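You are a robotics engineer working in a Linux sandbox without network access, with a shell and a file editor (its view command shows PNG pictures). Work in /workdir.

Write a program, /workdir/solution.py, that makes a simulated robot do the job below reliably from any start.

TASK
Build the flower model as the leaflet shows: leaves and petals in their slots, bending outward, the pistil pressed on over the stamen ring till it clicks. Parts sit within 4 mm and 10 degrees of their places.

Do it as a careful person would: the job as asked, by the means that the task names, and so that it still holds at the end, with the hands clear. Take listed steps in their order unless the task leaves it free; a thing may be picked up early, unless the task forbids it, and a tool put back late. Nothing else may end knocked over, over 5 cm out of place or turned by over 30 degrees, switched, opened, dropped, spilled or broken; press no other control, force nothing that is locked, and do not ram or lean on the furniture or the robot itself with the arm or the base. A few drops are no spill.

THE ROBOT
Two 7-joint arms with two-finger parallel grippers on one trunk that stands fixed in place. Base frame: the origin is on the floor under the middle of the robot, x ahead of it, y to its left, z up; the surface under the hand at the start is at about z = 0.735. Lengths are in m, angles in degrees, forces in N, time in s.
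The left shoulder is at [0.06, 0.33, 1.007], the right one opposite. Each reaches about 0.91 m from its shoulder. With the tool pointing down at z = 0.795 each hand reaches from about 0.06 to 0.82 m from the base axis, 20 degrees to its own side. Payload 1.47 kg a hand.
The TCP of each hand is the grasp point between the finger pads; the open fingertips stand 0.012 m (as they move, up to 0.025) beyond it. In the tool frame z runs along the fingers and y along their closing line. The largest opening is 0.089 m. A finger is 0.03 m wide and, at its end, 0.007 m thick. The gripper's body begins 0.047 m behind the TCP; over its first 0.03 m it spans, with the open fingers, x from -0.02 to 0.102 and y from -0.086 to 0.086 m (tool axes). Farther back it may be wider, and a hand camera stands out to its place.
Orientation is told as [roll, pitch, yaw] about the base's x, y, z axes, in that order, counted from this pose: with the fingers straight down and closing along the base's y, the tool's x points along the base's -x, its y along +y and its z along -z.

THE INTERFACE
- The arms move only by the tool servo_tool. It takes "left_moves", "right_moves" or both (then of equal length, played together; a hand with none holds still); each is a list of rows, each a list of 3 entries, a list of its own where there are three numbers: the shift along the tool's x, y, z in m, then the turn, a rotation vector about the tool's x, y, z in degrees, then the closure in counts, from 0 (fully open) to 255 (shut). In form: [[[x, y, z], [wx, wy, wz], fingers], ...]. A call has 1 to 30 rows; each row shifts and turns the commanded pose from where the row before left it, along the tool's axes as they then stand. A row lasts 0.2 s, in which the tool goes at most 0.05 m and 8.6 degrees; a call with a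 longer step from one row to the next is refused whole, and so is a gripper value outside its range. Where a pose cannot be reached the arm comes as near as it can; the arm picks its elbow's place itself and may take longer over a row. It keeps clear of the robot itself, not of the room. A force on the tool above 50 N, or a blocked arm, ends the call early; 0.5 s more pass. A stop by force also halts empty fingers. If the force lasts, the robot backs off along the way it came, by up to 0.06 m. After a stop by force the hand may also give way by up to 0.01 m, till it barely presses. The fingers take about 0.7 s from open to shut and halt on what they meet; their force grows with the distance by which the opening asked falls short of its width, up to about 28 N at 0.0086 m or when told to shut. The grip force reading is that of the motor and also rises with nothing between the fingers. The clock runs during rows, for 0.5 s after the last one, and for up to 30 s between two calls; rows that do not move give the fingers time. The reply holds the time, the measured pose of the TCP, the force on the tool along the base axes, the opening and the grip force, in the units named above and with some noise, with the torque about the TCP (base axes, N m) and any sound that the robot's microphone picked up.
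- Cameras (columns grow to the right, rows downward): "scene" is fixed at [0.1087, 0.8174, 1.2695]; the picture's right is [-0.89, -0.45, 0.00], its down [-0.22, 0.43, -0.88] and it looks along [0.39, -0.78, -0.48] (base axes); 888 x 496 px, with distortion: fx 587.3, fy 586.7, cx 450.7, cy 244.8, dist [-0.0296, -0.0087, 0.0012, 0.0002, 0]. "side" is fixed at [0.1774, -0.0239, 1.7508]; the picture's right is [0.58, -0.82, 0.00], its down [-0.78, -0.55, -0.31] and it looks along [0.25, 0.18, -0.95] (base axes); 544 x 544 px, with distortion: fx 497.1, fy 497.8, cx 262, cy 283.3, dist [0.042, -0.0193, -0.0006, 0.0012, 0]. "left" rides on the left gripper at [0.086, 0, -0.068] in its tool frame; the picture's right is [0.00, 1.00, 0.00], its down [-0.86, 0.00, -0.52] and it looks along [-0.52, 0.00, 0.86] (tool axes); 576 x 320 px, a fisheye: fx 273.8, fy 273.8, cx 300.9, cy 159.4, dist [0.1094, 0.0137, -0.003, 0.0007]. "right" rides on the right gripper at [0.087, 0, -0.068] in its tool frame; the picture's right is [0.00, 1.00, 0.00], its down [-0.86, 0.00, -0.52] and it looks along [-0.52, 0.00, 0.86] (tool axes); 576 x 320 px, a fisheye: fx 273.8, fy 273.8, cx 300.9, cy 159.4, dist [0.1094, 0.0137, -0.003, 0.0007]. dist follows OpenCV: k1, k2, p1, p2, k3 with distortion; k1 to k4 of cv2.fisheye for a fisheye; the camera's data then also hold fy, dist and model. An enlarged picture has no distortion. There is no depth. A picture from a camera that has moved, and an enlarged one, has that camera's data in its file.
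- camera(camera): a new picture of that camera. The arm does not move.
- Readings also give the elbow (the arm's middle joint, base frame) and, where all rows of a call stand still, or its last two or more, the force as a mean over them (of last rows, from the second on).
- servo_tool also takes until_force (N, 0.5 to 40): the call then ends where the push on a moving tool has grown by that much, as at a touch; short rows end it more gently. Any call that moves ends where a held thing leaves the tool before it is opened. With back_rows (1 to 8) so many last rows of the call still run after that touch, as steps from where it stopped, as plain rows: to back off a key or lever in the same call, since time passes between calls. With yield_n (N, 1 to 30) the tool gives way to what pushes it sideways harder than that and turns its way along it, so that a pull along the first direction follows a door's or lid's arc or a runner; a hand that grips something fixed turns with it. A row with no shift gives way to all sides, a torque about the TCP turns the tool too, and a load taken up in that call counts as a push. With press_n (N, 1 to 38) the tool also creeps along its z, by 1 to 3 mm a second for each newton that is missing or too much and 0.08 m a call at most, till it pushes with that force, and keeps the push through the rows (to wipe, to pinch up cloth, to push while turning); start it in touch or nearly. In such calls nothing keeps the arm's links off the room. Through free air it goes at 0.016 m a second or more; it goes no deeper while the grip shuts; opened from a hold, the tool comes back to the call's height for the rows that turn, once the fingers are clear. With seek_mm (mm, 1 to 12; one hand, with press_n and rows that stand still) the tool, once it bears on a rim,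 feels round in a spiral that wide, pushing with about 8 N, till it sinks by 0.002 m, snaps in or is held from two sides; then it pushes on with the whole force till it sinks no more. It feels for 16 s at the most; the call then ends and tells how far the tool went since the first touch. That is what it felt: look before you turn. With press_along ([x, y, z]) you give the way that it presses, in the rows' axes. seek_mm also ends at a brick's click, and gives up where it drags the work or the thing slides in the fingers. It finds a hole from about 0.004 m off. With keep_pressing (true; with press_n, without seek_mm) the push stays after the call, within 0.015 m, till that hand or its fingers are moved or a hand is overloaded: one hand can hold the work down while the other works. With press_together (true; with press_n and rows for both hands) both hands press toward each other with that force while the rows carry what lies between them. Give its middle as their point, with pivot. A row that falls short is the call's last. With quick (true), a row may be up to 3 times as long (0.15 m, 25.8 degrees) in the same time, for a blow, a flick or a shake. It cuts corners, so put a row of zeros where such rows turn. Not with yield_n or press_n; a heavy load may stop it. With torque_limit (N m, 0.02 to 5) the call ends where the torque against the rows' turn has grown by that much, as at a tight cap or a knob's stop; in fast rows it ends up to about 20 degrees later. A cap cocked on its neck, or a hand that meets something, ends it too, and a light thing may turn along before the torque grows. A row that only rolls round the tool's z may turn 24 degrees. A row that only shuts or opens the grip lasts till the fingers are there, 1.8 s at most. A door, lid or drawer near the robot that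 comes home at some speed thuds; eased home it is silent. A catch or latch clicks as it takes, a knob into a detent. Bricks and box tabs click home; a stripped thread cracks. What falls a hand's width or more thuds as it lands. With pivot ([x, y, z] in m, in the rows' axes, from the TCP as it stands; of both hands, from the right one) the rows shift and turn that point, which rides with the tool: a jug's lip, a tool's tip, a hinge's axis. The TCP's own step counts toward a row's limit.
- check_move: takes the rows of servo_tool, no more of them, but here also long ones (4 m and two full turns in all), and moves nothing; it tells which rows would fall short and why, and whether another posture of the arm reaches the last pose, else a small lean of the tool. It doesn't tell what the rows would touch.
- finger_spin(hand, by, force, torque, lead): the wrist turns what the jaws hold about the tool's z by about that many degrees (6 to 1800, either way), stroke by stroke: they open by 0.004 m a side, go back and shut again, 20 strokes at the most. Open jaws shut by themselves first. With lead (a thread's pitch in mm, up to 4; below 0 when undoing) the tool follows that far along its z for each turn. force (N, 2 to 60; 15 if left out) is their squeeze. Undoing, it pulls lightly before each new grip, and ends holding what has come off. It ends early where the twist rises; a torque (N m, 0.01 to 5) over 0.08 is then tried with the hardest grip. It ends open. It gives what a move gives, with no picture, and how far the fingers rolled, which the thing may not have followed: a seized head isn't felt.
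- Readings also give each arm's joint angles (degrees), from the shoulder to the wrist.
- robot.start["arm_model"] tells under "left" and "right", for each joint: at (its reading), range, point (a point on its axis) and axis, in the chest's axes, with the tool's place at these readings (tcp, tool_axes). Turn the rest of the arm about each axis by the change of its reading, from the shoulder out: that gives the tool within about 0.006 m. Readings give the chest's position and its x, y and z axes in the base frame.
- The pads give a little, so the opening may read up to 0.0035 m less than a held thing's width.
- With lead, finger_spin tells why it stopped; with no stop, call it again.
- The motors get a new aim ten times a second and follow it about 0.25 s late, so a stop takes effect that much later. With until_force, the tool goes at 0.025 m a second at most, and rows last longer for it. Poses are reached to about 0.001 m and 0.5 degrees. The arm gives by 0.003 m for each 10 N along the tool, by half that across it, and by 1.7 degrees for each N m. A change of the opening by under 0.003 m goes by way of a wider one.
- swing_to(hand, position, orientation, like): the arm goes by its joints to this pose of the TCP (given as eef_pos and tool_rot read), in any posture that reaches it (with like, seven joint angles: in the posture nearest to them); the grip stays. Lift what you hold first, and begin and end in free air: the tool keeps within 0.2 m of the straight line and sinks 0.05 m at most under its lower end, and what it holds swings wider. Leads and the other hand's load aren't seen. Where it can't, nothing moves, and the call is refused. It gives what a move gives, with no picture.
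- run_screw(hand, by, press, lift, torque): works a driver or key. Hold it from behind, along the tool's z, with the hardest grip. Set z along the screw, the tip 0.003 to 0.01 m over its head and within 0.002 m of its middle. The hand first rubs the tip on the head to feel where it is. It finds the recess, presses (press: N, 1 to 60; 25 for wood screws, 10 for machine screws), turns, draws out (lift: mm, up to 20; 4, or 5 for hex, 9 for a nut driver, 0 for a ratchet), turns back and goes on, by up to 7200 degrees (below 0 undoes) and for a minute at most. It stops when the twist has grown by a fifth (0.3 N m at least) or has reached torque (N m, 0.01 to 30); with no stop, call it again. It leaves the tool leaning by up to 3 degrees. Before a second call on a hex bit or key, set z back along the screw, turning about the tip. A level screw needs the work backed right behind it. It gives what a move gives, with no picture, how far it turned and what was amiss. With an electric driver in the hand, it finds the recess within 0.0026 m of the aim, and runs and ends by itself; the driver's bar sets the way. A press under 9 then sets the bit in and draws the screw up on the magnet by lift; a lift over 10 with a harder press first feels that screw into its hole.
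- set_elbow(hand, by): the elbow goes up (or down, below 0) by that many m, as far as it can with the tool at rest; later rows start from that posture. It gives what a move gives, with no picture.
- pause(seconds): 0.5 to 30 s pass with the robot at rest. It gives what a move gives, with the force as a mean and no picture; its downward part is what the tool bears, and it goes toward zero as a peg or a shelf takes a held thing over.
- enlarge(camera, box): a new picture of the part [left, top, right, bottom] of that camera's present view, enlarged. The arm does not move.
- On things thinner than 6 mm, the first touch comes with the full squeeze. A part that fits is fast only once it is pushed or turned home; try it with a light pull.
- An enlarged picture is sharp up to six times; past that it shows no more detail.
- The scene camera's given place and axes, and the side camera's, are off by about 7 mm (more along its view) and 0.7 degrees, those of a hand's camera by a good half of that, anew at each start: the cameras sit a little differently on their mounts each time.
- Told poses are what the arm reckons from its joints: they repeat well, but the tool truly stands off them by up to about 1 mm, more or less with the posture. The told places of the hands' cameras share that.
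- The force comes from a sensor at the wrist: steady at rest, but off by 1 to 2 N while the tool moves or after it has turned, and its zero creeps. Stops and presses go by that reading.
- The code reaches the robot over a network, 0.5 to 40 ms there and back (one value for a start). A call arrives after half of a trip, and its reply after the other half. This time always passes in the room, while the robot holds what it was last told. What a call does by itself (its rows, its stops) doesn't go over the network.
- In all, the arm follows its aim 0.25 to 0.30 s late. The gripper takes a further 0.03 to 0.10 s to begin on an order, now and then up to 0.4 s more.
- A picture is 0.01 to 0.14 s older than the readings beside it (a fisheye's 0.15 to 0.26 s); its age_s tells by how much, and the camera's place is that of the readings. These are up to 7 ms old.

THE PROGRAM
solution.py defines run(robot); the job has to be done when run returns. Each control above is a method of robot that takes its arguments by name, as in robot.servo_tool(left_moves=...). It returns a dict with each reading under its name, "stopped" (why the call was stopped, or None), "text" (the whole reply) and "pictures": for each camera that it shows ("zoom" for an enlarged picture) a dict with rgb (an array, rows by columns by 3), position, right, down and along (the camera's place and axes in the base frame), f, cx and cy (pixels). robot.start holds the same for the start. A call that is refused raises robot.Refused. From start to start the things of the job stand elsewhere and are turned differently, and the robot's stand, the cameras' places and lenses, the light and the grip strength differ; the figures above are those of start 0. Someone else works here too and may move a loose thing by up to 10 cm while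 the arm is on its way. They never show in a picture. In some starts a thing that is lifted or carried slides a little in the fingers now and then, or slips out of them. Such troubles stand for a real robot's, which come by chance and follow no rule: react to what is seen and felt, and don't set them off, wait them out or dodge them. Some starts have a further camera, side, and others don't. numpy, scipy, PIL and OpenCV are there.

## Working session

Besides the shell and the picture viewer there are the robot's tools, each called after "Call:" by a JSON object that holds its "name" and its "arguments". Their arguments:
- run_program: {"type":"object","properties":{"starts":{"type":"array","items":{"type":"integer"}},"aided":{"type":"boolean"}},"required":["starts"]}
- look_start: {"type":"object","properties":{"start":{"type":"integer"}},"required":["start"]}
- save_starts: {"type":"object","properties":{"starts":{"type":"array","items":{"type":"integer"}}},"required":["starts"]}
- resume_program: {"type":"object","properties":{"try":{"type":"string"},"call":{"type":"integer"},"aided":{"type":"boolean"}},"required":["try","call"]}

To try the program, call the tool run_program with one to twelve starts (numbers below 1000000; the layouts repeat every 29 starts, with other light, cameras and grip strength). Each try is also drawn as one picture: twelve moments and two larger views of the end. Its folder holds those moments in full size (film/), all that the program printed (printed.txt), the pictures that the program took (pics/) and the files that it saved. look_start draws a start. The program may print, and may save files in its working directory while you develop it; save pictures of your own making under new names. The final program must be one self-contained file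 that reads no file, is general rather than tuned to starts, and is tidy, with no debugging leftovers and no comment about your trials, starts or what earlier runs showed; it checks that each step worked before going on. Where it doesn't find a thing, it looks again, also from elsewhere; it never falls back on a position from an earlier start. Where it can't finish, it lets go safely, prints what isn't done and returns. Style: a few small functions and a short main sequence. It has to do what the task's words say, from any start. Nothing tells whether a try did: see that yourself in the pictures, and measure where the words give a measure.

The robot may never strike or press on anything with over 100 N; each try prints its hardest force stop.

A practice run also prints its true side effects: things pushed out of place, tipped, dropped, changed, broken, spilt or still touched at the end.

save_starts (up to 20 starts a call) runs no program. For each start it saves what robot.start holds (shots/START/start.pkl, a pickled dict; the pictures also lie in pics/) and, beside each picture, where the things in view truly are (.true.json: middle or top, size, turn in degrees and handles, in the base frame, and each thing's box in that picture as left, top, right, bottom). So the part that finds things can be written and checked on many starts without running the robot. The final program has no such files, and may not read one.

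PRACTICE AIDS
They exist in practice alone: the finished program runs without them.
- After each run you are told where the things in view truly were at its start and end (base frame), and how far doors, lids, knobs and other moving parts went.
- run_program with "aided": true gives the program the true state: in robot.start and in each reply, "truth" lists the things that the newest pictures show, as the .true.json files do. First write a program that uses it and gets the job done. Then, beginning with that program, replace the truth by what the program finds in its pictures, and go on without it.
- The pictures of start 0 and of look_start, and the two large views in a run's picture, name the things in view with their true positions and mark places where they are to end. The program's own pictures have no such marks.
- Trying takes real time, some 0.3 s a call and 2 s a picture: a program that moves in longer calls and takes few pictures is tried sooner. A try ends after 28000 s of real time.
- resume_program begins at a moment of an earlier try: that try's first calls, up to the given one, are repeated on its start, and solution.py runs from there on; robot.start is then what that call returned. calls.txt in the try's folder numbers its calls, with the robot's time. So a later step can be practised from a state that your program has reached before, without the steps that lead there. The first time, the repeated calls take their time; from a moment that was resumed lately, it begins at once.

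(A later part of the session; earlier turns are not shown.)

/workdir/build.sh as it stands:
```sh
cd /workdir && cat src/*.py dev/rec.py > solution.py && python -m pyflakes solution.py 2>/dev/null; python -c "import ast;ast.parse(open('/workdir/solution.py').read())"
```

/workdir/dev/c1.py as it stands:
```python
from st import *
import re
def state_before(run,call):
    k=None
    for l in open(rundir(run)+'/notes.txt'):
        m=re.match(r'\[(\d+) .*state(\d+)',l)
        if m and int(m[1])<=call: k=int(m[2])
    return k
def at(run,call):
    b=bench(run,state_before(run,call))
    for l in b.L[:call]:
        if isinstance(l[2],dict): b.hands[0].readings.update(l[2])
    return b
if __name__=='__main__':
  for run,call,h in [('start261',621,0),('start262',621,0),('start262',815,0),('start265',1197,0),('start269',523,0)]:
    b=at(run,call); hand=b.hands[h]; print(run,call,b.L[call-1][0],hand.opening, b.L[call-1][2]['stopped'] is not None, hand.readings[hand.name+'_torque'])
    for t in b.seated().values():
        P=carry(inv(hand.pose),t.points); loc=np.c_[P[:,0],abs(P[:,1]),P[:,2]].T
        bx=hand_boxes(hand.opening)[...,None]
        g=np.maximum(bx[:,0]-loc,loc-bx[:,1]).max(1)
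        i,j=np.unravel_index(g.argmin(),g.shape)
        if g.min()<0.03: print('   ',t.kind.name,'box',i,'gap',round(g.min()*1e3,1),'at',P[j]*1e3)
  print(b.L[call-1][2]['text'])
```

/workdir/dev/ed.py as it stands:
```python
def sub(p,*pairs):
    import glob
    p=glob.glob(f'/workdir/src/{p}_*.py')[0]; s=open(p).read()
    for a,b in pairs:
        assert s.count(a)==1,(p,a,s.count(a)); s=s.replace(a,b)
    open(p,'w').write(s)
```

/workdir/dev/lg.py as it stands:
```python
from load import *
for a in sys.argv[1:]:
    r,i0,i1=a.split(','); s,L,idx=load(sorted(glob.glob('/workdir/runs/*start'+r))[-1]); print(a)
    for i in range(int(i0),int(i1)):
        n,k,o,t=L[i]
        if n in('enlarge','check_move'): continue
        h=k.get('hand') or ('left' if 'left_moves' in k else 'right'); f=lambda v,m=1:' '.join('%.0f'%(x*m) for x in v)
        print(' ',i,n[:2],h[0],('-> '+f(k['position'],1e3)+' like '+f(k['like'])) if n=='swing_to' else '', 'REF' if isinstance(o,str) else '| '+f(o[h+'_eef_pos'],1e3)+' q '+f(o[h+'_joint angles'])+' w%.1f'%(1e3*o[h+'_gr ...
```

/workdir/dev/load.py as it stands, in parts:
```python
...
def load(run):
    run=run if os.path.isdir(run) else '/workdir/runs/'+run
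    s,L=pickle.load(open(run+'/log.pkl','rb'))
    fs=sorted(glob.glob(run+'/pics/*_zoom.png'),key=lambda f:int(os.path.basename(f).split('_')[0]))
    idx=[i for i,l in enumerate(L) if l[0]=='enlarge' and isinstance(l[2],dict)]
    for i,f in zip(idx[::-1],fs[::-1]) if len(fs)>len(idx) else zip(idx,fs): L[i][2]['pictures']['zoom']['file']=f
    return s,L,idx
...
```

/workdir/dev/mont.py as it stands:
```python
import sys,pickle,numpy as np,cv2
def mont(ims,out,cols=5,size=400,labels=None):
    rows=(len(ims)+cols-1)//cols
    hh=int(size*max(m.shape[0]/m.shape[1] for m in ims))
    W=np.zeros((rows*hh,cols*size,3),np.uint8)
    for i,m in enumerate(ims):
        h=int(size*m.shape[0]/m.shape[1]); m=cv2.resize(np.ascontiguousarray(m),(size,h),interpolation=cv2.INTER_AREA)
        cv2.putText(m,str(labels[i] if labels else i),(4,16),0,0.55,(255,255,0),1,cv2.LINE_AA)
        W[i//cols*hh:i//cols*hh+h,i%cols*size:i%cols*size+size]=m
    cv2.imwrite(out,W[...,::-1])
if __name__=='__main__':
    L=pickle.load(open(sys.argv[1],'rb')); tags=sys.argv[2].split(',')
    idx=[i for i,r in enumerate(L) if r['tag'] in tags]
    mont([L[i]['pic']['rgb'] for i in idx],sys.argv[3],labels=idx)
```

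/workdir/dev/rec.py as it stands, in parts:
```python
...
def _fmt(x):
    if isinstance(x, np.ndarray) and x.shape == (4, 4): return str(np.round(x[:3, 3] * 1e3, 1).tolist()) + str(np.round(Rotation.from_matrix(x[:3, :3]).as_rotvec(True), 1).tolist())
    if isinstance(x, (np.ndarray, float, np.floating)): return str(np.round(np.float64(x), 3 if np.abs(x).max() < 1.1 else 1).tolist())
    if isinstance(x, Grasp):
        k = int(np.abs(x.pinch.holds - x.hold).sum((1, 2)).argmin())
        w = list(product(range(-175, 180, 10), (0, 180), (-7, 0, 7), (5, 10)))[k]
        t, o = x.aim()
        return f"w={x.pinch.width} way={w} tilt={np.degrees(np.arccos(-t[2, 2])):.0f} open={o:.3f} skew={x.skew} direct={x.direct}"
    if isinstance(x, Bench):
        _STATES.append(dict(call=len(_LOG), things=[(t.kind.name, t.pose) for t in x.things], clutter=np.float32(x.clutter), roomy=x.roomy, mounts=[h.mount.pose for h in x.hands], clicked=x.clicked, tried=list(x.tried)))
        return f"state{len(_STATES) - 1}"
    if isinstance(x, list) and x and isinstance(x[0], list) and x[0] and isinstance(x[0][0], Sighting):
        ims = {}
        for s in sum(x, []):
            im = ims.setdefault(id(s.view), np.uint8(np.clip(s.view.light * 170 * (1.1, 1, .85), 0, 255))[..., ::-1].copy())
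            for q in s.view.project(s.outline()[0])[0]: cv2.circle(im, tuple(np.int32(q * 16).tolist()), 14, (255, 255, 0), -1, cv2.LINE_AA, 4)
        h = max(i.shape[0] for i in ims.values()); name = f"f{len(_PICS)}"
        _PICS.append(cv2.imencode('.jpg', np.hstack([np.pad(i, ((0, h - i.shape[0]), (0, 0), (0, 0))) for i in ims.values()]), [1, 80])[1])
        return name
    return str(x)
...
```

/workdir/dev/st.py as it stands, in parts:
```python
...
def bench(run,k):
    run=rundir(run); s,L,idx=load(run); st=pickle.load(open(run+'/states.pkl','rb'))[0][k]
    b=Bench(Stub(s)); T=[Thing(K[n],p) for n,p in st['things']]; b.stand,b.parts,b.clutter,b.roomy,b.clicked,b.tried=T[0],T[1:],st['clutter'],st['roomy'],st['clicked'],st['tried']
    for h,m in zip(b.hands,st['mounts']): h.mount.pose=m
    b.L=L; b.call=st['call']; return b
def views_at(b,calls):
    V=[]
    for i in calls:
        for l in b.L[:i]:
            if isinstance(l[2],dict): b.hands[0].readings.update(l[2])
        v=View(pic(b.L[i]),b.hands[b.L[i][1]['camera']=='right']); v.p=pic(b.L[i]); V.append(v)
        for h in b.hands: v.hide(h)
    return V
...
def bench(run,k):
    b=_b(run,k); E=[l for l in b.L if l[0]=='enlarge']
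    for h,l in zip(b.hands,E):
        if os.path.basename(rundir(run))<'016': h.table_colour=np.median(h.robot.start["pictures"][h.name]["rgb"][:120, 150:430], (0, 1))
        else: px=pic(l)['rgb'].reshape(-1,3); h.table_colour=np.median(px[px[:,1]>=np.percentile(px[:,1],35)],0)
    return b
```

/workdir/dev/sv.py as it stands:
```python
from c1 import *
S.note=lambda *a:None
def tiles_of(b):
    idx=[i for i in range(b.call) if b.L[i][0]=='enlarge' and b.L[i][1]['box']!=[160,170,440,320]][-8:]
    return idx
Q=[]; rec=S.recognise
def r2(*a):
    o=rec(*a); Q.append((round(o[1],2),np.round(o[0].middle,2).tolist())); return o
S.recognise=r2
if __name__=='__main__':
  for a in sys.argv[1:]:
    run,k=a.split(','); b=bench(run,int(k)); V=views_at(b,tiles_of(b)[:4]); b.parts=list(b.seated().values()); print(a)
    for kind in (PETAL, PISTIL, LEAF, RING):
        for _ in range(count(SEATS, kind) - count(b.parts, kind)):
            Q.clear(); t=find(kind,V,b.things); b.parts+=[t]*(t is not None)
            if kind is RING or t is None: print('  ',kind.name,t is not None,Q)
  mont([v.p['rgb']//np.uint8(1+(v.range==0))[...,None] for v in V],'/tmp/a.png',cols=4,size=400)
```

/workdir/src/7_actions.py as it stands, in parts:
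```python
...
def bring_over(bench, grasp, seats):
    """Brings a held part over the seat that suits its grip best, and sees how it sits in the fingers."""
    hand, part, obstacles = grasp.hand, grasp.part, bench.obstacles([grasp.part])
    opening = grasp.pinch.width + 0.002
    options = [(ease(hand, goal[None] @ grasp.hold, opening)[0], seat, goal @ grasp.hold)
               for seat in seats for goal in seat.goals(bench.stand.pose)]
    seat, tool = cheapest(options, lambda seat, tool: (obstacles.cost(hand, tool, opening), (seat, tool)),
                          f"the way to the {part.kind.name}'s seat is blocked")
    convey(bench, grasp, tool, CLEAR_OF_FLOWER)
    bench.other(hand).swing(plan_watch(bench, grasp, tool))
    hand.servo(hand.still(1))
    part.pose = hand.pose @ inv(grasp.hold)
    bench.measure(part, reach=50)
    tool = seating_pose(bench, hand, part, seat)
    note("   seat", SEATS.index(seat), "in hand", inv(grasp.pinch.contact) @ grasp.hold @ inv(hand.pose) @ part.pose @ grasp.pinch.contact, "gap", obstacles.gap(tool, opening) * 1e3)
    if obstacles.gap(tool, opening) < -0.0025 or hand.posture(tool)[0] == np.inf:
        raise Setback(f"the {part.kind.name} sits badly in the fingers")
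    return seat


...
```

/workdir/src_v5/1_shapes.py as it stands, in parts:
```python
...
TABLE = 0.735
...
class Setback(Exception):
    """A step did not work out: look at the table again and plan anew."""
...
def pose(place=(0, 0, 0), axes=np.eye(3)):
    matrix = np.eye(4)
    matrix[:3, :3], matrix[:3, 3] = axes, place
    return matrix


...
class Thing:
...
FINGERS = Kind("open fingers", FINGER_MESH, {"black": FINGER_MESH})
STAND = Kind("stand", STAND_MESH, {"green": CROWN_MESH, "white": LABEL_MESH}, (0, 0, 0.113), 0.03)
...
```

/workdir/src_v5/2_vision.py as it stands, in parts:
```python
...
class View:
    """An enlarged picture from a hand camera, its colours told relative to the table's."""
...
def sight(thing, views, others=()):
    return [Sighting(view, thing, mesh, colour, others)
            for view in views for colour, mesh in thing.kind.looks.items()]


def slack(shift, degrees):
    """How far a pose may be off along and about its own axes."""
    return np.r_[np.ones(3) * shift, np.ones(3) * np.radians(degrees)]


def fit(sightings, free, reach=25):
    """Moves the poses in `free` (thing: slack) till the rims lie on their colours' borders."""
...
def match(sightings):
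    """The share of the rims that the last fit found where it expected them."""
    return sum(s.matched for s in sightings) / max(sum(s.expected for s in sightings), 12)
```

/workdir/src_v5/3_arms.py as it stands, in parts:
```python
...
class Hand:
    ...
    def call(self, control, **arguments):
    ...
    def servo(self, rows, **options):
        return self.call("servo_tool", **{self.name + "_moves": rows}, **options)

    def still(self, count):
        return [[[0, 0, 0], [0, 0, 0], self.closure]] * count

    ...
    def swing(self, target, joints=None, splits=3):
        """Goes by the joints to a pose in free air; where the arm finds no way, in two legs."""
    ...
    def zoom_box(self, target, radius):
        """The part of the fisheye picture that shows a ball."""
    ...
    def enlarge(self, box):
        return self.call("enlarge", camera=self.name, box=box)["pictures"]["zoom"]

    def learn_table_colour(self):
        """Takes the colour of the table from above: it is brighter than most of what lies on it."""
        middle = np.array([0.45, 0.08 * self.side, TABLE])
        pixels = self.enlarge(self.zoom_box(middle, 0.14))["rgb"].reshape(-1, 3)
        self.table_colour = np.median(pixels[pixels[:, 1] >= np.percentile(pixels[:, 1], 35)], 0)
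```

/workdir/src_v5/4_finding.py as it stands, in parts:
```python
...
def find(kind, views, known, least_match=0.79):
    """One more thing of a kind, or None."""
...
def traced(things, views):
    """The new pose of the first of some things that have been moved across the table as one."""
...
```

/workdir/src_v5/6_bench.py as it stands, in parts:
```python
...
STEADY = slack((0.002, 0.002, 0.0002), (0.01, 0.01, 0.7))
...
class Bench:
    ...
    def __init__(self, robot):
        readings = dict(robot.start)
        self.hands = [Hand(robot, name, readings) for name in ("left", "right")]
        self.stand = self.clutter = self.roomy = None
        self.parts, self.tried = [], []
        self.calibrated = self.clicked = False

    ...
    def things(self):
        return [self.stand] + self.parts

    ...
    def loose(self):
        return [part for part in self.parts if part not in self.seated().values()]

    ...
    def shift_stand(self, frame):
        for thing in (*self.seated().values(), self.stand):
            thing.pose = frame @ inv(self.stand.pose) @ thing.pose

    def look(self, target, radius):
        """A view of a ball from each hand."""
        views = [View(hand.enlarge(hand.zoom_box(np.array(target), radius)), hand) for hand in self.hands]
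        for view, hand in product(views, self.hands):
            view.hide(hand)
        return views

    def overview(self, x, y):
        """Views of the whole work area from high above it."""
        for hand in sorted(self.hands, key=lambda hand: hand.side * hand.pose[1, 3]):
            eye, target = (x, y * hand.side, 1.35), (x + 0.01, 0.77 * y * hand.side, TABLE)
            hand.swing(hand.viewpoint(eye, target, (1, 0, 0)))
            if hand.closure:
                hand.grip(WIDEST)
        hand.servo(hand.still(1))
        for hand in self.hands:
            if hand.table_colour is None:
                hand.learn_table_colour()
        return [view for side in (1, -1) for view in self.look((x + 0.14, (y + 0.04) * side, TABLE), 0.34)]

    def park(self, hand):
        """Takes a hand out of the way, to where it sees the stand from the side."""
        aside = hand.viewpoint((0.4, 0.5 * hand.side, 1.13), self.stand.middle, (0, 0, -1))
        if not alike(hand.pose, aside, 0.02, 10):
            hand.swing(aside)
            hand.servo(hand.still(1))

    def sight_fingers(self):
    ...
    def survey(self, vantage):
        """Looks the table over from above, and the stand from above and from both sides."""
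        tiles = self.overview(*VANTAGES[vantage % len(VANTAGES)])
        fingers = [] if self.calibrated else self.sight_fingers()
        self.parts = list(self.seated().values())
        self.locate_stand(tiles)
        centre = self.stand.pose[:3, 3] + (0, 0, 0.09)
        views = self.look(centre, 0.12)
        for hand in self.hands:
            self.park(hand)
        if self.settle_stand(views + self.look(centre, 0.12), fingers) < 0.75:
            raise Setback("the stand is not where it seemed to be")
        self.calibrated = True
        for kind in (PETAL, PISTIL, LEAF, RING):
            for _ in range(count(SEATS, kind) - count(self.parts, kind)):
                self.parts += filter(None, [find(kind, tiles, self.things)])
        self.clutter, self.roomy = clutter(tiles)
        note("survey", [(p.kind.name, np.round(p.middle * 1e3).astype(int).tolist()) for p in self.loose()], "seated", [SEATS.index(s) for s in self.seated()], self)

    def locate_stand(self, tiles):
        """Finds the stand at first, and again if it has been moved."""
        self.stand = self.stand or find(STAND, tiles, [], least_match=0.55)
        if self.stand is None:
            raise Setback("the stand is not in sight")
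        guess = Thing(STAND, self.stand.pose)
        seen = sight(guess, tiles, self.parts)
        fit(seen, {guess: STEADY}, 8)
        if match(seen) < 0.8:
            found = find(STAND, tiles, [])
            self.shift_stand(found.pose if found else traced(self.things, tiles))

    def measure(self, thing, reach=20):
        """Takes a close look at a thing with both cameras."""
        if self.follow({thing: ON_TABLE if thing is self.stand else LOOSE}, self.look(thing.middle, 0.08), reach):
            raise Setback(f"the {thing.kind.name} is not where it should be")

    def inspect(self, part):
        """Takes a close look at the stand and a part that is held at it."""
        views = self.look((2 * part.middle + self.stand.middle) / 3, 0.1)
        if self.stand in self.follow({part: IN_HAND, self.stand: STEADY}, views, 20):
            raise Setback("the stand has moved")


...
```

View /tmp/a.png

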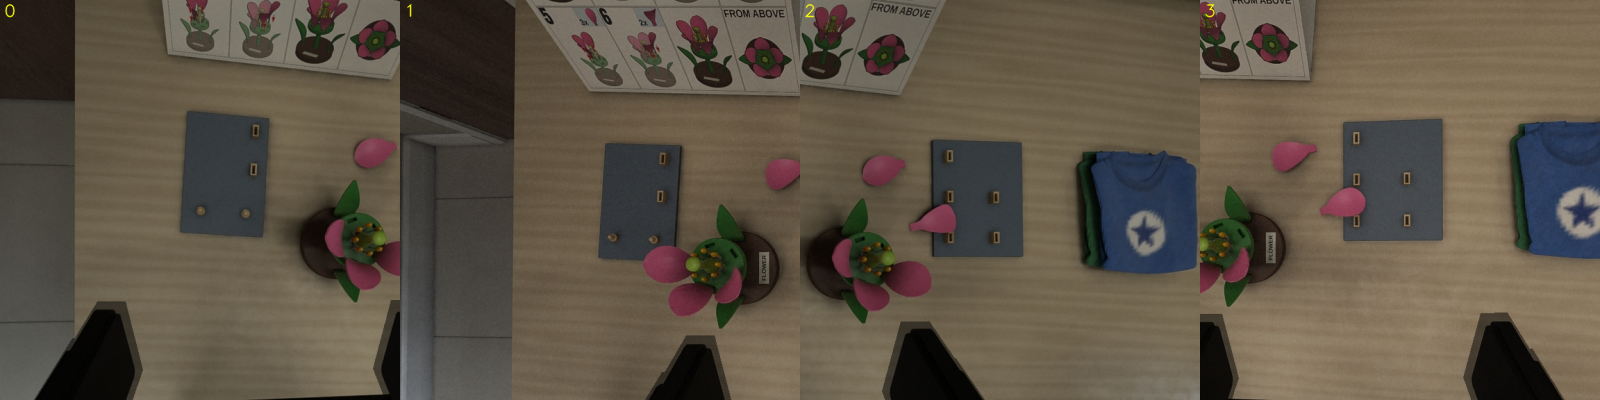

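```bash
cd /workdir/dev && python lg.py 287,527,536 287,544,550; cat > s287.py <<'E'
from sv import *
b=bench('start287',14); good=[p for p in b.loose()]
for k in (13,14):
    b=bench('start287',k); V=views_at(b,tiles_of(b)[:4])
    for v in V:
        seen=sum([sight(p,[v],b.things[:1]) for p in good+[b.stand]],[]); fit(seen,{v.shake:slack(1e-5,1)},10)
        print(k,'%.2f'%match(seen),Rotation.from_matrix(v.shake.pose[:3,:3]).as_rotvec(True),v.p.get('age_s'),np.round(v.p['position'],4).tolist())
E
OMP_NUM_THREADS=1 python s287.py
```

```text
287,527,536
  527 se r  | 622 -52 1045 q 27 34 -1 56 -0 90 116 w65.3 F 0 0 -0
  528 sw r -> 413 -212 1247 like 21 -38 2 116 -7 71 24 | 412 -212 1247 q 20 -38 2 116 -7 71 24 w65.6 F 0 0 0
  529 se r  | 413 -212 1247 q 20 -38 2 116 -7 71 24 w89.0 F 0 0 0
  530 sw l -> 413 212 1247 like 21 -38 2 116 -7 71 24 | 413 211 1248 q 20 -38 2 116 -6 71 23 w88.3 F -1 2 1
  531 se l  | 413 212 1247 q 19 -38 2 116 -7 70 24 w88.3 F -1 2 1
287,544,550
  544 sw r -> 413 -212 1247 like 21 -38 2 116 -7 71 24 | 413 -211 1248 q 20 -38 2 116 -7 71 24 w89.0 F 0 0 0
  545 sw l -> 413 212 1247 like 21 -38 2 116 -7 71 24 | 413 211 1248 q 20 -38 2 116 -7 70 23 w88.3 F -1 2 1
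  546 se l  | 413 212 1247 q 20 -38 2 116 -6 70 23 w88.3 F -1 2 1
13 0.67 [-0.31  0.24  0.15] 0.241 [0.451, 0.2202, 1.3505]
13 0.80 [ 0.15 -0.05 -0.33] 0.231 [0.4514, -0.2191, 1.3503]
13 0.70 [-0.41  0.41 -0.19] 0.247 [0.4511, 0.2203, 1.3505]
13 0.89 [ 0.13 -0.05 -0.3 ] 0.238 [0.4515, -0.2191, 1.3502]
14 0.68 [0.09 0.08 0.14] 0.245 [0.4506, 0.2202, 1.3507]
14 0.79 [ 0.16 -0.04 -0.35] 0.246 [0.4511, -0.2189, 1.3506]
14 0.75 [-0.02  0.22 -0.13] 0.229 [0.4506, 0.2202, 1.3507]
14 0.89 [ 0.14 -0.04 -0.29] 0.229 [0.4511, -0.219, 1.3506]
```

```bash
cd /workdir/dev && python - <<'E'
from load import *
s,L=pickle.load(open('/workdir/runs/016_start287/log.pkl','rb'))
for i in list(range(529,537))+list(range(544,552)):
    n,k,o,t=L[i]; print(i,n[:3],t,o.get('left_tool_rot'),o.get('left_joint angles'),np.round(o['pictures']['zoom']['along'],4).tolist() if n=='enlarge' and k['camera']=='left' else '')
E
```

```text
529 ser 954.5 [0.0, -25.4, -81.4] [-22.4, -18.8, -3.4, 115.4, 23.2, 91.1, 71.9] 
530 swi 956.1 [5.5, 31.6, -177.2] [19.6, -38.0, 2.2, 115.9, -6.4, 71.0, 23.3] 
531 ser 956.8 [5.4, 32.0, -177.1] [19.4, -38.3, 2.3, 116.4, -6.6, 70.5, 23.5] 
532 enl 956.8 None None [0.0173, -0.0806, -0.9966]
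533 enl 956.8 None None 
534 enl 956.8 None None [0.0173, -0.0805, -0.9966]
535 enl 956.8 None None 
536 enl 956.8 None None [0.0171, -0.0805, -0.9966]
544 swi 978.3 [0.2, -25.4, -81.5] [-22.2, -19.0, -3.6, 115.7, 23.1, 90.9, 71.9] 
545 swi 980.0 [5.5, 32.2, -177.4] [19.7, -38.4, 2.2, 116.4, -6.6, 70.4, 23.3] 
546 ser 980.7 [5.7, 32.1, -177.1] [19.7, -38.4, 2.1, 116.4, -6.5, 70.4, 23.4] 
547 enl 980.7 None None [0.0187, -0.0843, -0.9963]
548 enl 980.7 None None 
549 enl 980.7 None None [0.0187, -0.0843, -0.9963]
550 enl 980.7 None None 
551 enl 980.7 None None [0.0186, -0.0843, -0.9963]
```

```bash
cd /workdir/dev && python - <<'E'
from ed import sub
sub(6,('''    def look(self, target, radius):
        """A view of a ball from each hand."""
        views = [View(hand.enlarge(hand.zoom_box(np.array(target), radius)), hand) for hand in self.hands]
''','''    def look(self, radius, *targets):
        """Views of balls about some points from each hand, once the arms have come to rest."""
        self.hands[0].call("pause", seconds=1.2)
        views = [View(hand.enlarge(hand.zoom_box(np.array(target), radius)), hand)
                 for target, hand in product(targets, self.hands)]
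'''),
('''        hand.servo(hand.still(1))
        for hand in self.hands:
            if hand.table_colour is None:
                hand.learn_table_colour()
        return [view for side in (1, -1) for view in self.look((x + 0.14, (y + 0.04) * side, TABLE), 0.34)]
''','''        for hand in self.hands:
            if hand.table_colour is None:
                hand.learn_table_colour()
        columns = np.linspace(y + 0.04, -y - 0.04, 2 if y < 0.3 else 3)
        return self.look(0.34, *[(x + 0.14, column, TABLE) for column in columns])
'''),
('''            hand.swing(aside)
            hand.servo(hand.still(1))
''','''            hand.swing(aside)
'''),
("views = self.look(centre, 0.12)","views = self.look(0.12, centre)"),
("views + self.look(centre, 0.12)","views + self.look(0.12, centre)"),
("self.look(thing.middle, 0.08)","self.look(0.08, thing.middle)"),
("self.look((2 * part.middle + self.stand.middle) / 3, 0.1)","self.look(0.1, (2 * part.middle + self.stand.middle) / 3)"),
('''        for hand in self.hands:
            seen = sight(Thing(FINGERS''','''        for hand in self.hands:
            hand.mount.pose = np.eye(4)
            seen = sight(Thing(FINGERS'''),
('''        self.stand = self.stand or find(STAND, tiles, [], least_match=0.55)
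        if self.stand is None:
            raise Setback("the stand is not in sight")
        guess = Thing(STAND, self.stand.pose)
        seen = sight(guess, tiles, self.parts)
        fit(seen, {guess: STEADY}, 8)
        if match(seen) < 0.8:
            found = find(STAND, tiles, [])
            self.shift_stand(found.pose if found else traced(self.things, tiles))
''','''        if self.calibrated:
            guess = Thing(STAND, self.stand.pose)
            seen = sight(guess, tiles, self.parts)
            fit(seen, {guess: STEADY}, 8)
            if match(seen) > 0.8:
                return
        found = find(STAND, tiles, [], least_match=0.79 if self.parts else 0.45)
        if not (found or self.parts):
            raise Setback("the stand is not in sight")
        self.shift_stand(found.pose if found else traced(self.things, tiles))
'''),
("self.stand = self.clutter = self.roomy = None","self.stand = Thing(STAND, np.eye(4))\n        self.clutter = self.roomy = None"))
sub(7,('''    hand.servo(hand.still(1))
    part.pose = hand.pose''','''    hand.call("pause", seconds=0.5)
    part.pose = hand.pose'''))
sub(7,('''    hand.call("pause", seconds=0.5)
    part.pose = hand.pose''','''    part.pose = hand.pose'''))
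E
cd ..; grep -n 'still(' src/*.py; sh build.sh
```

```text
src/3_arms.py:133:    def still(self, count):
src/3_arms.py:138:        self.servo(self.still(2))
src/3_arms.py:156:        return self.servo(rows + self.still(2), **({"until_force": until_force} if until_force else {}))
```

Call:
{"name": "run_program", "arguments": {"starts": [333,334,335,336,337,338,339,340,341,342,343,344]}}

```text
start 333: the program ran to its end; ended at 1109 s after 577 calls; force stops 0; side effects: none; picture: runs/017_start333/film.png
truly, at the start (base frame, m): flower stand middle [0.665, 0.048, 0.802], turned 72.0 degrees; green leaf middle [0.586, 0.368, 0.741], turned -48.0 degrees; green leaf middle [0.524, 0.305, 0.746], turned 32.0 degrees; stamen ring middle [0.491, 0.179, 0.756], turned 0.0 degrees; pink petal middle [0.616, -0.244, 0.741], turned -120.0 degrees; pink petal middle [0.489, -0.01, 0.737], turned 141.0 degrees; pink petal middle [0.684, -0.29, 0.737], turned -178.0 degrees; pink petal middle [0.435, -0.271, 0.737], turned -128.0 degrees; pink petal middle [0.478, -0.156, 0.741], turned -70.0 degrees; pistil middle [0.543, 0.101, 0.768], turned 178.0 degrees; leaf board middle [0.581, 0.284, 0.747], turned -84.0 degrees; petal board middle [0.602, -0.172, 0.745], turned -94.0 degrees
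truly, at the end (base frame, m): flower stand middle [0.43, -0.028, 0.802], turned -1.0 degrees; green leaf middle [0.359, -0.027, 0.793], turned 179.0 degrees; green leaf middle [0.502, -0.029, 0.793], turned -1.0 degrees; stamen ring middle [0.43, -0.028, 0.874], turned 45.0 degrees; pink petal middle [0.46, -0.071, 0.88], turned -55.0 degrees; pink petal middle [0.4, -0.07, 0.88], turned -127.0 degrees; pink petal middle [0.48, -0.013, 0.88], turned 17.0 degrees; pink petal middle [0.382, -0.011, 0.88], turned 161.0 degrees; pink petal middle [0.429, 0.023, 0.88], turned 89.0 degrees; pistil middle [0.43, -0.028, 0.892], turned 9.0 degrees; folded blue t-shirt middle [0.575, -0.517, 0.766], turned -89.0 degrees; folded green t-shirt middle [0.578, -0.513, 0.745], turned -91.0 degrees; leaf board middle [0.58, 0.284, 0.747], turned -84.0 degrees
The flower is built.

start 334: the program ran to its end; ended at 1406 s after 755 calls; force stops 0; side effects: none; picture: runs/017_start334/film.png
truly, at the start (base frame, m): flower stand middle [0.684, 0.013, 0.802], turned -96.0 degrees; green leaf middle [0.635, 0.227, 0.748], turned 164.0 degrees; green leaf middle [0.732, 0.149, 0.74], turned 127.0 degrees; stamen ring middle [0.471, 0.253, 0.756], turned 137.0 degrees; pink petal middle [0.596, 0.066, 0.737], turned 29.0 degrees; pink petal middle [0.486, -0.3, 0.737], turned -129.0 degrees; pink petal middle [0.769, -0.272, 0.741], turned 39.0 degrees; pink petal middle [0.473, -0.07, 0.737], turned -108.0 degrees; pink petal middle [0.681, -0.139, 0.737], turned 3.0 degrees; pistil middle [0.575, 0.118, 0.746], turned 17.0 degrees; petal board middle [0.645, -0.25, 0.745], turned -90.0 degrees
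truly, at the end (base frame, m): flower stand middle [0.473, -0.09, 0.802], turned 180.0 degrees; green leaf middle [0.401, -0.089, 0.793], turned 180.0 degrees; green leaf middle [0.545, -0.09, 0.793], turned 0.0 degrees; stamen ring middle [0.473, -0.09, 0.874], turned 135.0 degrees; pink petal middle [0.522, -0.106, 0.88], turned -18.0 degrees; pink petal middle [0.504, -0.048, 0.88], turned 54.0 degrees; pink petal middle [0.443, -0.048, 0.88], turned 126.0 degrees; pink petal middle [0.474, -0.141, 0.88], turned -90.0 degrees; pink petal middle [0.424, -0.105, 0.88], turned -162.0 degrees; pistil middle [0.473, -0.09, 0.892], turned 54.0 degrees; folded blue t-shirt middle [0.626, -0.567, 0.766], turned -89.0 degrees; folded green t-shirt middle [0.629, -0.563, 0.745], turned -91.0 degrees; petal board middle [0.645, -0.25, 0.745], turned -90.0 degrees
Setback: no pistil is in sight
Setback: no pistil is in sight
The flower is built.

start 335: the program ran to its end; ended at 1257 s after 696 calls; force stops 0; side effects: none; picture: runs/017_start335/film.png
truly, at the start (base frame, m): flower stand middle [0.479, 0.029, 0.802], turned -74.0 degrees; green leaf middle [0.692, 0.339, 0.743], turned 137.0 degrees; green leaf middle [0.563, 0.357, 0.741], turned 91.0 degrees; stamen ring middle [0.745, 0.158, 0.756], turned -138.0 degrees; pink petal middle [0.477, 0.192, 0.737], turned 105.0 degrees; pink petal middle [0.658, -0.326, 0.737], turned -153.0 degrees; pink petal middle [0.405, -0.098, 0.737], turned 168.0 degrees; pink petal middle [0.71, -0.168, 0.741], turned -62.0 degrees; pink petal middle [0.445, -0.253, 0.737], turned 108.0 degrees; pistil middle [0.499, 0.403, 0.768], turned -46.0 degrees; petal board middle [0.595, -0.2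, 0.745], turned -90.0 degrees; leaf board middle [0.607, 0.304, 0.747], turned -91.0 degrees
truly, at the end (base frame, m): flower stand middle [0.497, 0.016, 0.802], turned 2.0 degrees; green leaf middle [0.425, 0.013, 0.793], turned -178.0 degrees; green leaf middle [0.568, 0.018, 0.793], turned 2.0 degrees; stamen ring middle [0.496, 0.016, 0.874], turned -178.0 degrees; pink petal middle [0.466, -0.026, 0.88], turned -124.0 degrees; pink petal middle [0.545, 0.034, 0.88], turned 20.0 degrees; pink petal middle [0.447, 0.03, 0.88], turned 164.0 degrees; pink petal middle [0.528, -0.025, 0.88], turned -52.0 degrees; pink petal middle [0.493, 0.067, 0.88], turned 92.0 degrees; pistil middle [0.497, 0.016, 0.892], turned -148.0 degrees; folded blue t-shirt middle [0.576, -0.517, 0.766], turned -89.0 degrees; folded green t-shirt middle [0.579, -0.513, 0.745], turned -91.0 degrees; leaf board middle [0.608, 0.312, 0.747], turned -88.0 degrees
Setback: the fingers missed the leaf
Setback: the fingers missed the leaf
Setback: the fingers missed the leaf
Setback: stopped in row 11 (right hand): the held thing left the tool
The flower is built.

start 336: the program ran to its end; ended at 995 s after 543 calls; force stops 0; side effects: none; picture: runs/017_start336/film.png
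truly, at the start (base frame, m): flower stand middle [0.602, 0.013, 0.802], turned -87.0 degrees; green leaf middle [0.357, 0.132, 0.74], turned 17.0 degrees; green leaf middle [0.646, 0.264, 0.745], turned -148.0 degrees; stamen ring middle [0.512, 0.322, 0.764], turned -42.0 degrees; pink petal middle [0.491, -0.282, 0.741], turned 179.0 degrees; pink petal middle [0.452, -0.021, 0.737], turned -77.0 degrees; pink petal middle [0.444, 0.089, 0.737], turned -137.0 degrees; pink petal middle [0.683, -0.265, 0.741], turned -179.0 degrees; pink petal middle [0.743, -0.085, 0.737], turned -20.0 degrees; pistil middle [0.732, 0.014, 0.768], turned 14.0 degrees; leaf board middle [0.615, 0.278, 0.747], turned -98.0 degrees; petal board middle [0.567, -0.19, 0.745], turned -84.0 degrees
truly, at the end (base frame, m): flower stand middle [0.558, 0.034, 0.802], turned -2.0 degrees; green leaf middle [0.63, 0.033, 0.793], turned -2.0 degrees; green leaf middle [0.487, 0.036, 0.793], turned 178.0 degrees; stamen ring middle [0.559, 0.034, 0.874], turned -91.0 degrees; pink petal middle [0.607, 0.05, 0.88], turned 16.0 degrees; pink petal middle [0.559, 0.086, 0.88], turned 88.0 degrees; pink petal middle [0.526, -0.006, 0.88], turned -128.0 degrees; pink petal middle [0.51, 0.052, 0.88], turned 160.0 degrees; pink petal middle [0.588, -0.008, 0.88], turned -56.0 degrees; pistil middle [0.558, 0.034, 0.892], turned -120.0 degrees; folded blue t-shirt middle [0.576, -0.517, 0.766], turned -89.0 degrees; folded green t-shirt middle [0.579, -0.513, 0.745], turned -91.0 degrees; leaf board middle [0.615, 0.278, 0.747], turned -98.0 degrees; petal board middle [0.567, -0.19, 0.745], turned -84.0 degrees
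The flower is built.

start 337: the program ran to its end; ended at 1156 s after 640 calls; force stops 0; side effects: none; picture: runs/017_start337/film.png
truly, at the start (base frame, m): flower stand middle [0.517, -0.104, 0.802], turned -25.0 degrees; green leaf middle [0.699, -0.152, 0.74], turned -103.0 degrees; green leaf middle [0.568, 0.083, 0.744], turned -47.0 degrees; stamen ring middle [0.486, 0.041, 0.756], turned -136.0 degrees; pink petal middle [0.491, -0.223, 0.738], turned 31.0 degrees; pink petal middle [0.396, -0.414, 0.737], turned -69.0 degrees; pink petal middle [0.616, -0.254, 0.745], turned -114.0 degrees; pink petal middle [0.537, -0.388, 0.741], turned 107.0 degrees; pink petal middle [0.784, -0.236, 0.737], turned -20.0 degrees; pistil middle [0.696, 0.059, 0.745], turned -161.0 degrees; petal board middle [0.595, -0.3, 0.745], turned -90.0 degrees; folded blue t-shirt middle [0.575, -0.617, 0.766], turned -89.0 degrees; folded green t-shirt middle [0.578, -0.613, 0.745], turned -91.0 degrees; leaf board middle [0.591, 0.182, 0.747], turned -88.0 degrees
truly, at the end (base frame, m): flower stand middle [0.453, -0.068, 0.802], turned 0.0 degrees; green leaf middle [0.381, -0.069, 0.793], turned -180.0 degrees; green leaf middle [0.525, -0.069, 0.793], turned 0.0 degrees; stamen ring middle [0.453, -0.068, 0.874], turned -180.0 degrees; pink petal middle [0.502, -0.052, 0.88], turned 18.0 degrees; pink petal middle [0.421, -0.109, 0.88], turned -126.0 degrees; pink petal middle [0.452, -0.017, 0.88], turned 90.0 degrees; pink petal middle [0.404, -0.053, 0.88], turned 162.0 degrees; pink petal middle [0.483, -0.111, 0.88], turned -54.0 degrees; pistil middle [0.453, -0.068, 0.892], turned -37.0 degrees; petal board middle [0.596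, -0.3, 0.745], turned -90.0 degrees; folded blue t-shirt middle [0.575, -0.617, 0.766], turned -89.0 degrees; folded green t-shirt middle [0.578, -0.613, 0.745], turned -91.0 degrees
The flower is built.

start 338: the program ran to its end; ended at 1084 s after 581 calls; force stops 0; side effects: none; picture: runs/017_start338/film.png
truly, at the start (base frame, m): flower stand middle [0.578, -0.141, 0.802], turned -72.0 degrees; green leaf middle [0.469, 0.111, 0.74], turned -53.0 degrees; green leaf middle [0.709, 0.226, 0.74], turned -111.0 degrees; stamen ring middle [0.611, 0.072, 0.764], turned 119.0 degrees; pink petal middle [0.708, -0.347, 0.741], turned -17.0 degrees; pink petal middle [0.426, -0.319, 0.737], turned -169.0 degrees; pink petal middle [0.366, -0.108, 0.737], turned -173.0 degrees; pink petal middle [0.449, -0.427, 0.737], turned 102.0 degrees; pink petal middle [0.714, -0.149, 0.737], turned 73.0 degrees; pistil middle [0.46, 0.157, 0.768], turned 60.0 degrees; petal board middle [0.604, -0.339, 0.745], turned -95.0 degrees; leaf board middle [0.611, 0.14, 0.747], turned -83.0 degrees
truly, at the end (base frame, m): flower stand middle [0.513, -0.048, 0.802], turned 0.0 degrees; green leaf middle [0.441, -0.047, 0.793], turned 180.0 degrees; green leaf middle [0.586, -0.05, 0.793], turned 2.0 degrees; stamen ring middle [0.513, -0.048, 0.874], turned -135.0 degrees; pink petal middle [0.562, -0.033, 0.88], turned 18.0 degrees; pink petal middle [0.464, -0.032, 0.88], turned 162.0 degrees; pink petal middle [0.482, -0.089, 0.88], turned -126.0 degrees; pink petal middle [0.513, 0.004, 0.88], turned 90.0 degrees; pink petal middle [0.542, -0.091, 0.88], turned -54.0 degrees; pistil middle [0.513, -0.048, 0.892], turned -74.0 degrees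; petal board middle [0.604, -0.339, 0.745], turned -95.0 degrees
The flower is built.

start 339: the program ran to its end; ended at 696 s after 386 calls; force stops 0; side effects: none; picture: runs/017_start339/film.png
truly, at the start (base frame, m): flower stand middle [0.625, 0.029, 0.802], turned -92.0 degrees; green leaf middle [0.618, 0.18, 0.74], turned 9.0 degrees; green leaf middle [0.773, -0.016, 0.74], turned -107.0 degrees; stamen ring middle [0.516, 0.149, 0.756], turned -30.0 degrees; pink petal middle [0.559, -0.35, 0.737], turned -79.0 degrees; pink petal middle [0.508, 0.042, 0.737], turned 65.0 degrees; pink petal middle [0.494, -0.259, 0.737], turned -139.0 degrees; pink petal middle [0.539, -0.124, 0.739], turned -79.0 degrees; pink petal middle [0.751, 0.092, 0.737], turned -5.0 degrees; pistil middle [0.733, 0.226, 0.776], turned 70.0 degrees; leaf board middle [0.674, 0.298, 0.747], turned -92.0 degrees; petal board middle [0.643, -0.188, 0.745], turned -86.0 degrees
truly, at the end (base frame, m): flower stand middle [0.451, -0.006, 0.802], turned -180.0 degrees; green leaf middle [0.379, -0.006, 0.793], turned -180.0 degrees; green leaf middle [0.522, -0.006, 0.793], turned 0.0 degrees; stamen ring middle [0.45, -0.006, 0.874], turned 135.0 degrees; pink petal middle [0.559, -0.35, 0.737], turned -79.0 degrees; pink petal middle [0.433, 0.287, 0.737], turned 94.0 degrees; pink petal middle [0.494, -0.259, 0.737], turned -139.0 degrees; pink petal middle [0.539, -0.124, 0.739], turned -79.0 degrees; pink petal middle [0.751, 0.092, 0.737], turned -5.0 degrees; pistil middle [0.56, 0.121, 0.746], turned 119.0 degrees; folded blue t-shirt middle [0.626, -0.517, 0.766], turned -89.0 degrees; folded green t-shirt middle [0.629, -0.513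, 0.745], turned -91.0 degrees
Setback: stopped in row 15 (left hand): the held thing left the tool
Setback: stopped in row 15 (left hand): the held thing left the tool
Setback: no pistil is in sight
Setback: no pistil is in sight
Setback: no pistil is in sight
Setback: no pistil is in sight
Setback: no pistil is in sight
Not done: pistil of step 4, petal of step 5, petal of step 5, petal of step 5, petal of step 6, petal of step 6

start 340: the program ran to its end; ended at 1065 s after 579 calls; force stops 0; side effects: none; picture: runs/017_start340/film.png
truly, at the start (base frame, m): flower stand middle [0.611, -0.002, 0.802], turned -84.0 degrees; green leaf middle [0.651, 0.193, 0.748], turned -45.0 degrees; green leaf middle [0.624, 0.34, 0.74], turned -101.0 degrees; stamen ring middle [0.515, 0.136, 0.756], turned 95.0 degrees; pink petal middle [0.429, 0.067, 0.737], turned -117.0 degrees; pink petal middle [0.404, -0.285, 0.737], turned 43.0 degrees; pink petal middle [0.428, -0.164, 0.737], turned 170.0 degrees; pink petal middle [0.469, -0.028, 0.737], turned 80.0 degrees; pink petal middle [0.686, -0.311, 0.745], turned -127.0 degrees; pistil middle [0.769, 0.099, 0.768], turned 145.0 degrees; leaf board middle [0.577, 0.235, 0.747], turned -94.0 degrees; petal board middle [0.601, -0.257, 0.745], turned -91.0 degrees; folded blue t-shirt middle [0.576, -0.567, 0.766], turned -89.0 degrees
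truly, at the end (base frame, m): flower stand middle [0.513, -0.027, 0.802], turned 0.0 degrees; green leaf middle [0.585, -0.027, 0.793], turned 0.0 degrees; green leaf middle [0.442, -0.026, 0.793], turned -180.0 degrees; stamen ring middle [0.514, -0.027, 0.874], turned 91.0 degrees; pink petal middle [0.562, -0.011, 0.88], turned 18.0 degrees; pink petal middle [0.464, -0.012, 0.88], turned 162.0 degrees; pink petal middle [0.542, -0.07, 0.88], turned -54.0 degrees; pink petal middle [0.482, -0.068, 0.88], turned -126.0 degrees; pink petal middle [0.511, 0.025, 0.88], turned 90.0 degrees; pistil middle [0.513, -0.027, 0.892], turned 10.0 degrees; folded blue t-shirt middle [0.576, -0.567, 0.766], turned -89.0 degrees; folded green t-shirt middle [0.579, -0.563, 0.745], turned -91.0 degrees; petal board middle [0.601, -0.257, 0.745], turned -91.0 degrees; leaf board middle [0.577, 0.237, 0.747], turned -94.0 degrees
The flower is built.

start 341: the program ran to its end; ended at 1519 s after 809 calls; force stops 0; side effects: none; picture: runs/017_start341/film.png
truly, at the start (base frame, m): flower stand middle [0.744, -0.109, 0.802], turned -17.0 degrees; green leaf middle [0.653, 0.23, 0.741], turned 65.0 degrees; green leaf middle [0.718, 0.053, 0.737], turned -81.0 degrees; stamen ring middle [0.524, 0.3, 0.754], turned 21.0 degrees; pink petal middle [0.553, -0.299, 0.742], turned -125.0 degrees; pink petal middle [0.629, -0.438, 0.737], turned -49.0 degrees; pink petal middle [0.495, 0.038, 0.737], turned 97.0 degrees; pink petal middle [0.629, -0.141, 0.737], turned 120.0 degrees; pink petal middle [0.57, -0.184, 0.737], turned -9.0 degrees; pistil middle [0.581, 0.049, 0.745], turned -16.0 degrees
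truly, at the end (base frame, m): flower stand middle [0.427, -0.04, 0.802], turned 13.0 degrees; green leaf middle [0.357, -0.056, 0.793], turned -167.0 degrees; green leaf middle [0.496, -0.024, 0.793], turned 13.0 degrees; stamen ring middle [0.427, -0.04, 0.874], turned -76.0 degrees; pink petal middle [0.471, -0.013, 0.88], turned 31.0 degrees; pink petal middle [0.466, -0.074, 0.88], turned -41.0 degrees; pink petal middle [0.406, -0.087, 0.88], turned -113.0 degrees; pink petal middle [0.413, 0.01, 0.88], turned 103.0 degrees; pink petal middle [0.375, -0.036, 0.88], turned 175.0 degrees; pistil middle [0.427, -0.04, 0.892], turned 40.0 degrees; petal board middle [0.645, -0.297, 0.745], turned -91.0 degrees
Setback: the fingers missed the stand
Setback: stopped (left hand): the held thing left the tool
Setback: stopped in row 11 (right hand): the held thing left the tool
The flower is built.

start 342: the program ran to its end; ended at 1089 s after 607 calls; force stops 0; side effects: none; picture: runs/017_start342/film.png
truly, at the start (base frame, m): flower stand middle [0.457, -0.061, 0.802], turned 116.0 degrees; green leaf middle [0.689, 0.061, 0.744], turned -41.0 degrees; green leaf middle [0.734, 0.136, 0.743], turned -40.0 degrees; stamen ring middle [0.632, -0.1, 0.756], turned -65.0 degrees; pink petal middle [0.413, -0.252, 0.737], turned -134.0 degrees; pink petal middle [0.555, -0.175, 0.737], turned 97.0 degrees; pink petal middle [0.651, -0.314, 0.745], turned 139.0 degrees; pink petal middle [0.485, -0.41, 0.737], turned 153.0 degrees; pink petal middle [0.658, -0.475, 0.741], turned -140.0 degrees; pistil middle [0.631, 0.124, 0.776], turned -55.0 degrees; petal board middle [0.676, -0.366, 0.745], turned -88.0 degrees
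truly, at the end (base frame, m): flower stand middle [0.473, -0.004, 0.802], turned 179.0 degrees; green leaf middle [0.401, -0.003, 0.793], turned 179.0 degrees; green leaf middle [0.545, -0.006, 0.793], turned -1.0 degrees; stamen ring middle [0.473, -0.004, 0.874], turned -136.0 degrees; pink petal middle [0.505, 0.036, 0.88], turned 53.0 degrees; pink petal middle [0.444, 0.038, 0.88], turned 125.0 degrees; pink petal middle [0.521, -0.021, 0.88], turned -19.0 degrees; pink petal middle [0.472, -0.056, 0.88], turned -91.0 degrees; pink petal middle [0.423, -0.019, 0.88], turned -163.0 degrees; pistil middle [0.473, -0.004, 0.892], turned 131.0 degrees
Setback: the fingers missed the stamen ring
The flower is built.

start 343: the program ran to its end; ended at 1113 s after 601 calls; force stops 0; side effects: none; picture: runs/017_start343/film.png
truly, at the start (base frame, m): flower stand middle [0.695, 0.055, 0.802], turned 173.0 degrees; green leaf middle [0.653, -0.093, 0.74], turned 156.0 degrees; green leaf middle [0.629, 0.302, 0.749], turned -117.0 degrees; stamen ring middle [0.461, 0.123, 0.756], turned 170.0 degrees; pink petal middle [0.814, -0.241, 0.737], turned -94.0 degrees; pink petal middle [0.421, -0.237, 0.737], turned -14.0 degrees; pink petal middle [0.573, -0.389, 0.737], turned -98.0 degrees; pink petal middle [0.687, -0.278, 0.741], turned 19.0 degrees; pink petal middle [0.687, -0.184, 0.743], turned -127.0 degrees; pistil middle [0.718, 0.258, 0.768], turned -62.0 degrees; leaf board middle [0.595, 0.23, 0.747], turned -90.0 degrees; petal board middle [0.595, -0.25, 0.745], turned -90.0 degrees
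truly, at the end (base frame, m): flower stand middle [0.494, -0.006, 0.802], turned -180.0 degrees; green leaf middle [0.566, -0.006, 0.793], turned 0.0 degrees; green leaf middle [0.423, -0.007, 0.793], turned -180.0 degrees; stamen ring middle [0.495, -0.006, 0.874], turned 45.0 degrees; pink petal middle [0.446, -0.023, 0.88], turned -162.0 degrees; pink petal middle [0.544, -0.022, 0.88], turned -18.0 degrees; pink petal middle [0.497, -0.058, 0.88], turned -90.0 degrees; pink petal middle [0.465, 0.036, 0.88], turned 126.0 degrees; pink petal middle [0.526, 0.034, 0.88], turned 54.0 degrees; pistil middle [0.494, -0.006, 0.892], turned -169.0 degrees; folded blue t-shirt middle [0.576, -0.567, 0.766], turned -89.0 degrees; folded green t-shirt middle [0.579, -0.563, 0.745], turned -91.0 degrees; petal board middle [0.595, -0.25, 0.745], turned -90.0 degrees
Setback: the stand is not where it should be
The flower is built.

start 344: the program ran to its end; ended at 1159 s after 633 calls; force stops 0; side effects: none; picture: runs/017_start344/film.png
truly, at the start (base frame, m): flower stand middle [0.49, -0.058, 0.802], turned 177.0 degrees; green leaf middle [0.54, 0.269, 0.742], turned -164.0 degrees; green leaf middle [0.523, 0.156, 0.741], turned 100.0 degrees; stamen ring middle [0.721, 0.031, 0.756], turned -108.0 degrees; pink petal middle [0.822, -0.283, 0.737], turned 138.0 degrees; pink petal middle [0.482, -0.192, 0.738], turned -81.0 degrees; pink petal middle [0.487, -0.287, 0.741], turned -19.0 degrees; pink petal middle [0.633, -0.447, 0.737], turned -163.0 degrees; pink petal middle [0.629, -0.092, 0.737], turned -55.0 degrees; pistil middle [0.724, 0.138, 0.768], turned 18.0 degrees; leaf board middle [0.576, 0.191, 0.747], turned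 -104.0 degrees; petal board middle [0.595, -0.3, 0.745], turned -90.0 degrees
truly, at the end (base frame, m): flower stand middle [0.49, -0.058, 0.802], turned 177.0 degrees; green leaf middle [0.562, -0.062, 0.793], turned -3.0 degrees; green leaf middle [0.418, -0.055, 0.793], turned 177.0 degrees; stamen ring middle [0.49, -0.058, 0.874], turned -138.0 degrees; pink petal middle [0.489, -0.11, 0.88], turned -93.0 degrees; pink petal middle [0.538, -0.077, 0.88], turned -21.0 degrees; pink petal middle [0.44, -0.071, 0.88], turned -165.0 degrees; pink petal middle [0.462, -0.015, 0.88], turned 123.0 degrees; pink petal middle [0.523, -0.019, 0.88], turned 51.0 degrees; pistil middle [0.49, -0.058, 0.892], turned -5.0 degrees; petal board middle [0.595, -0.3, 0.745], turned -90.0 degrees; folded blue t-shirt middle [0.576, -0.617, 0.766], turned -89.0 degrees; folded green t-shirt middle [0.579, -0.613, 0.745], turned -91.0 degrees
Setback: stopped in row 9 (right hand): the held thing left the tool
Setback: stopped in row 12 (right hand): the held thing left the tool
The flower is built.
```

```bash
cd /workdir/dev && cp -r ../src ../src_v6; python sm.py '017_*' | grep -c SWING; python sm.py '017_start33[49]' | grep 'pisti' | cut -c1-130; OMP_NUM_THREADS=1 python slips.py '017_*' | cut -c1-170; sed -i 's/if kind is RING or t is None/if t is None/' sv.py; grep -B1 'no pistil' ../runs/017_start334/notes.txt | grep -o 'state.*'; grep -B1 'no pistil' ../runs/017_start339/notes.txt | grep -o 'state.*' | tr '\n' ' '; OMP_NUM_THREADS=1 python sv.py start339,-3 | sed 's/np.float64//g' | head -3
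```

```text
0
 303 L pisti w019 (-95,0,-7,5) t6 sk40 lay !no pistil is in sight !no pistil is in sight 
 367 L pisti w019 (-55,0,-7,5) t39 sk0 lay 
 402 R pisti w019 (-5,180,0,10) t5 D s3 -1.061 
 293 L pisti w019 (-5,0,0,10) t5 D THUD !: held thing left tool !no pistil is in sight !no pistil is in sight !no pistil is in sig
017_start335 549 ('petal', '0.051') (-45, 0, 7, 10) 51.3 51.3 0.0 [ 0.38 -0.13  0.81] [ 0.38 -0.13  0.93] 2.8s
017_start339 96 ('leaf', '0.007') (45, 0, 0, 5) 7.1 7.1 7.1 0.0 [ 0.75 -0.01  0.82] [ 0.64 -0.    0.88] 4.0s
017_start339 305 ('pistil', '0.019') (-5, 0, 0, 10) 18.4 18.4 18.4 0.0 [0.73 0.23 0.87] [0.61 0.12 0.96] 3.4s
017_start341 200 ('leaf', '0.037') (-65, 0, 0, 10) 36.7 0.0 [0.66 0.24 0.77] [0.66 0.24 0.82] 3.0s
017_start341 662 ('petal', '0.051') (-75, 0, -7, 10) 51.2 0.0 [ 0.63 -0.44  0.76] [ 0.63 -0.45  0.81] 2.5s
017_start344 505 ('petal', '0.014') (-65, 0, 0, 5) 14.1 0.0 [ 0.67 -0.44  0.76] [ 0.67 -0.44  0.8 ] 2.2s
017_start344 533 ('petal', '0.014') (-65, 180, 0, 5) 14.3 0.0 [ 0.65 -0.44  0.76] [ 0.65 -0.44  0.81] 3.2s
017_start344 565 ('petal', '0.051') (-75, 0, 0, 10) 51.3 51.3 51.3 51.3 0.0 [ 0.66 -0.15  0.87] [ 0.66 -0.15  0.84] 2.3s
{('petal', '0.051'): (3, 81), ('stand', '0.008'): (0, 11), ('leaf', '0.037'): (1, 22), ('stamen', '0.044'): (0, 12), ('pistil', '0.019'): (1, 15), ('leaf', '0.007'): (1, 
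state8
state9
state8 state9 state10 state11 state12 start339,-3
```

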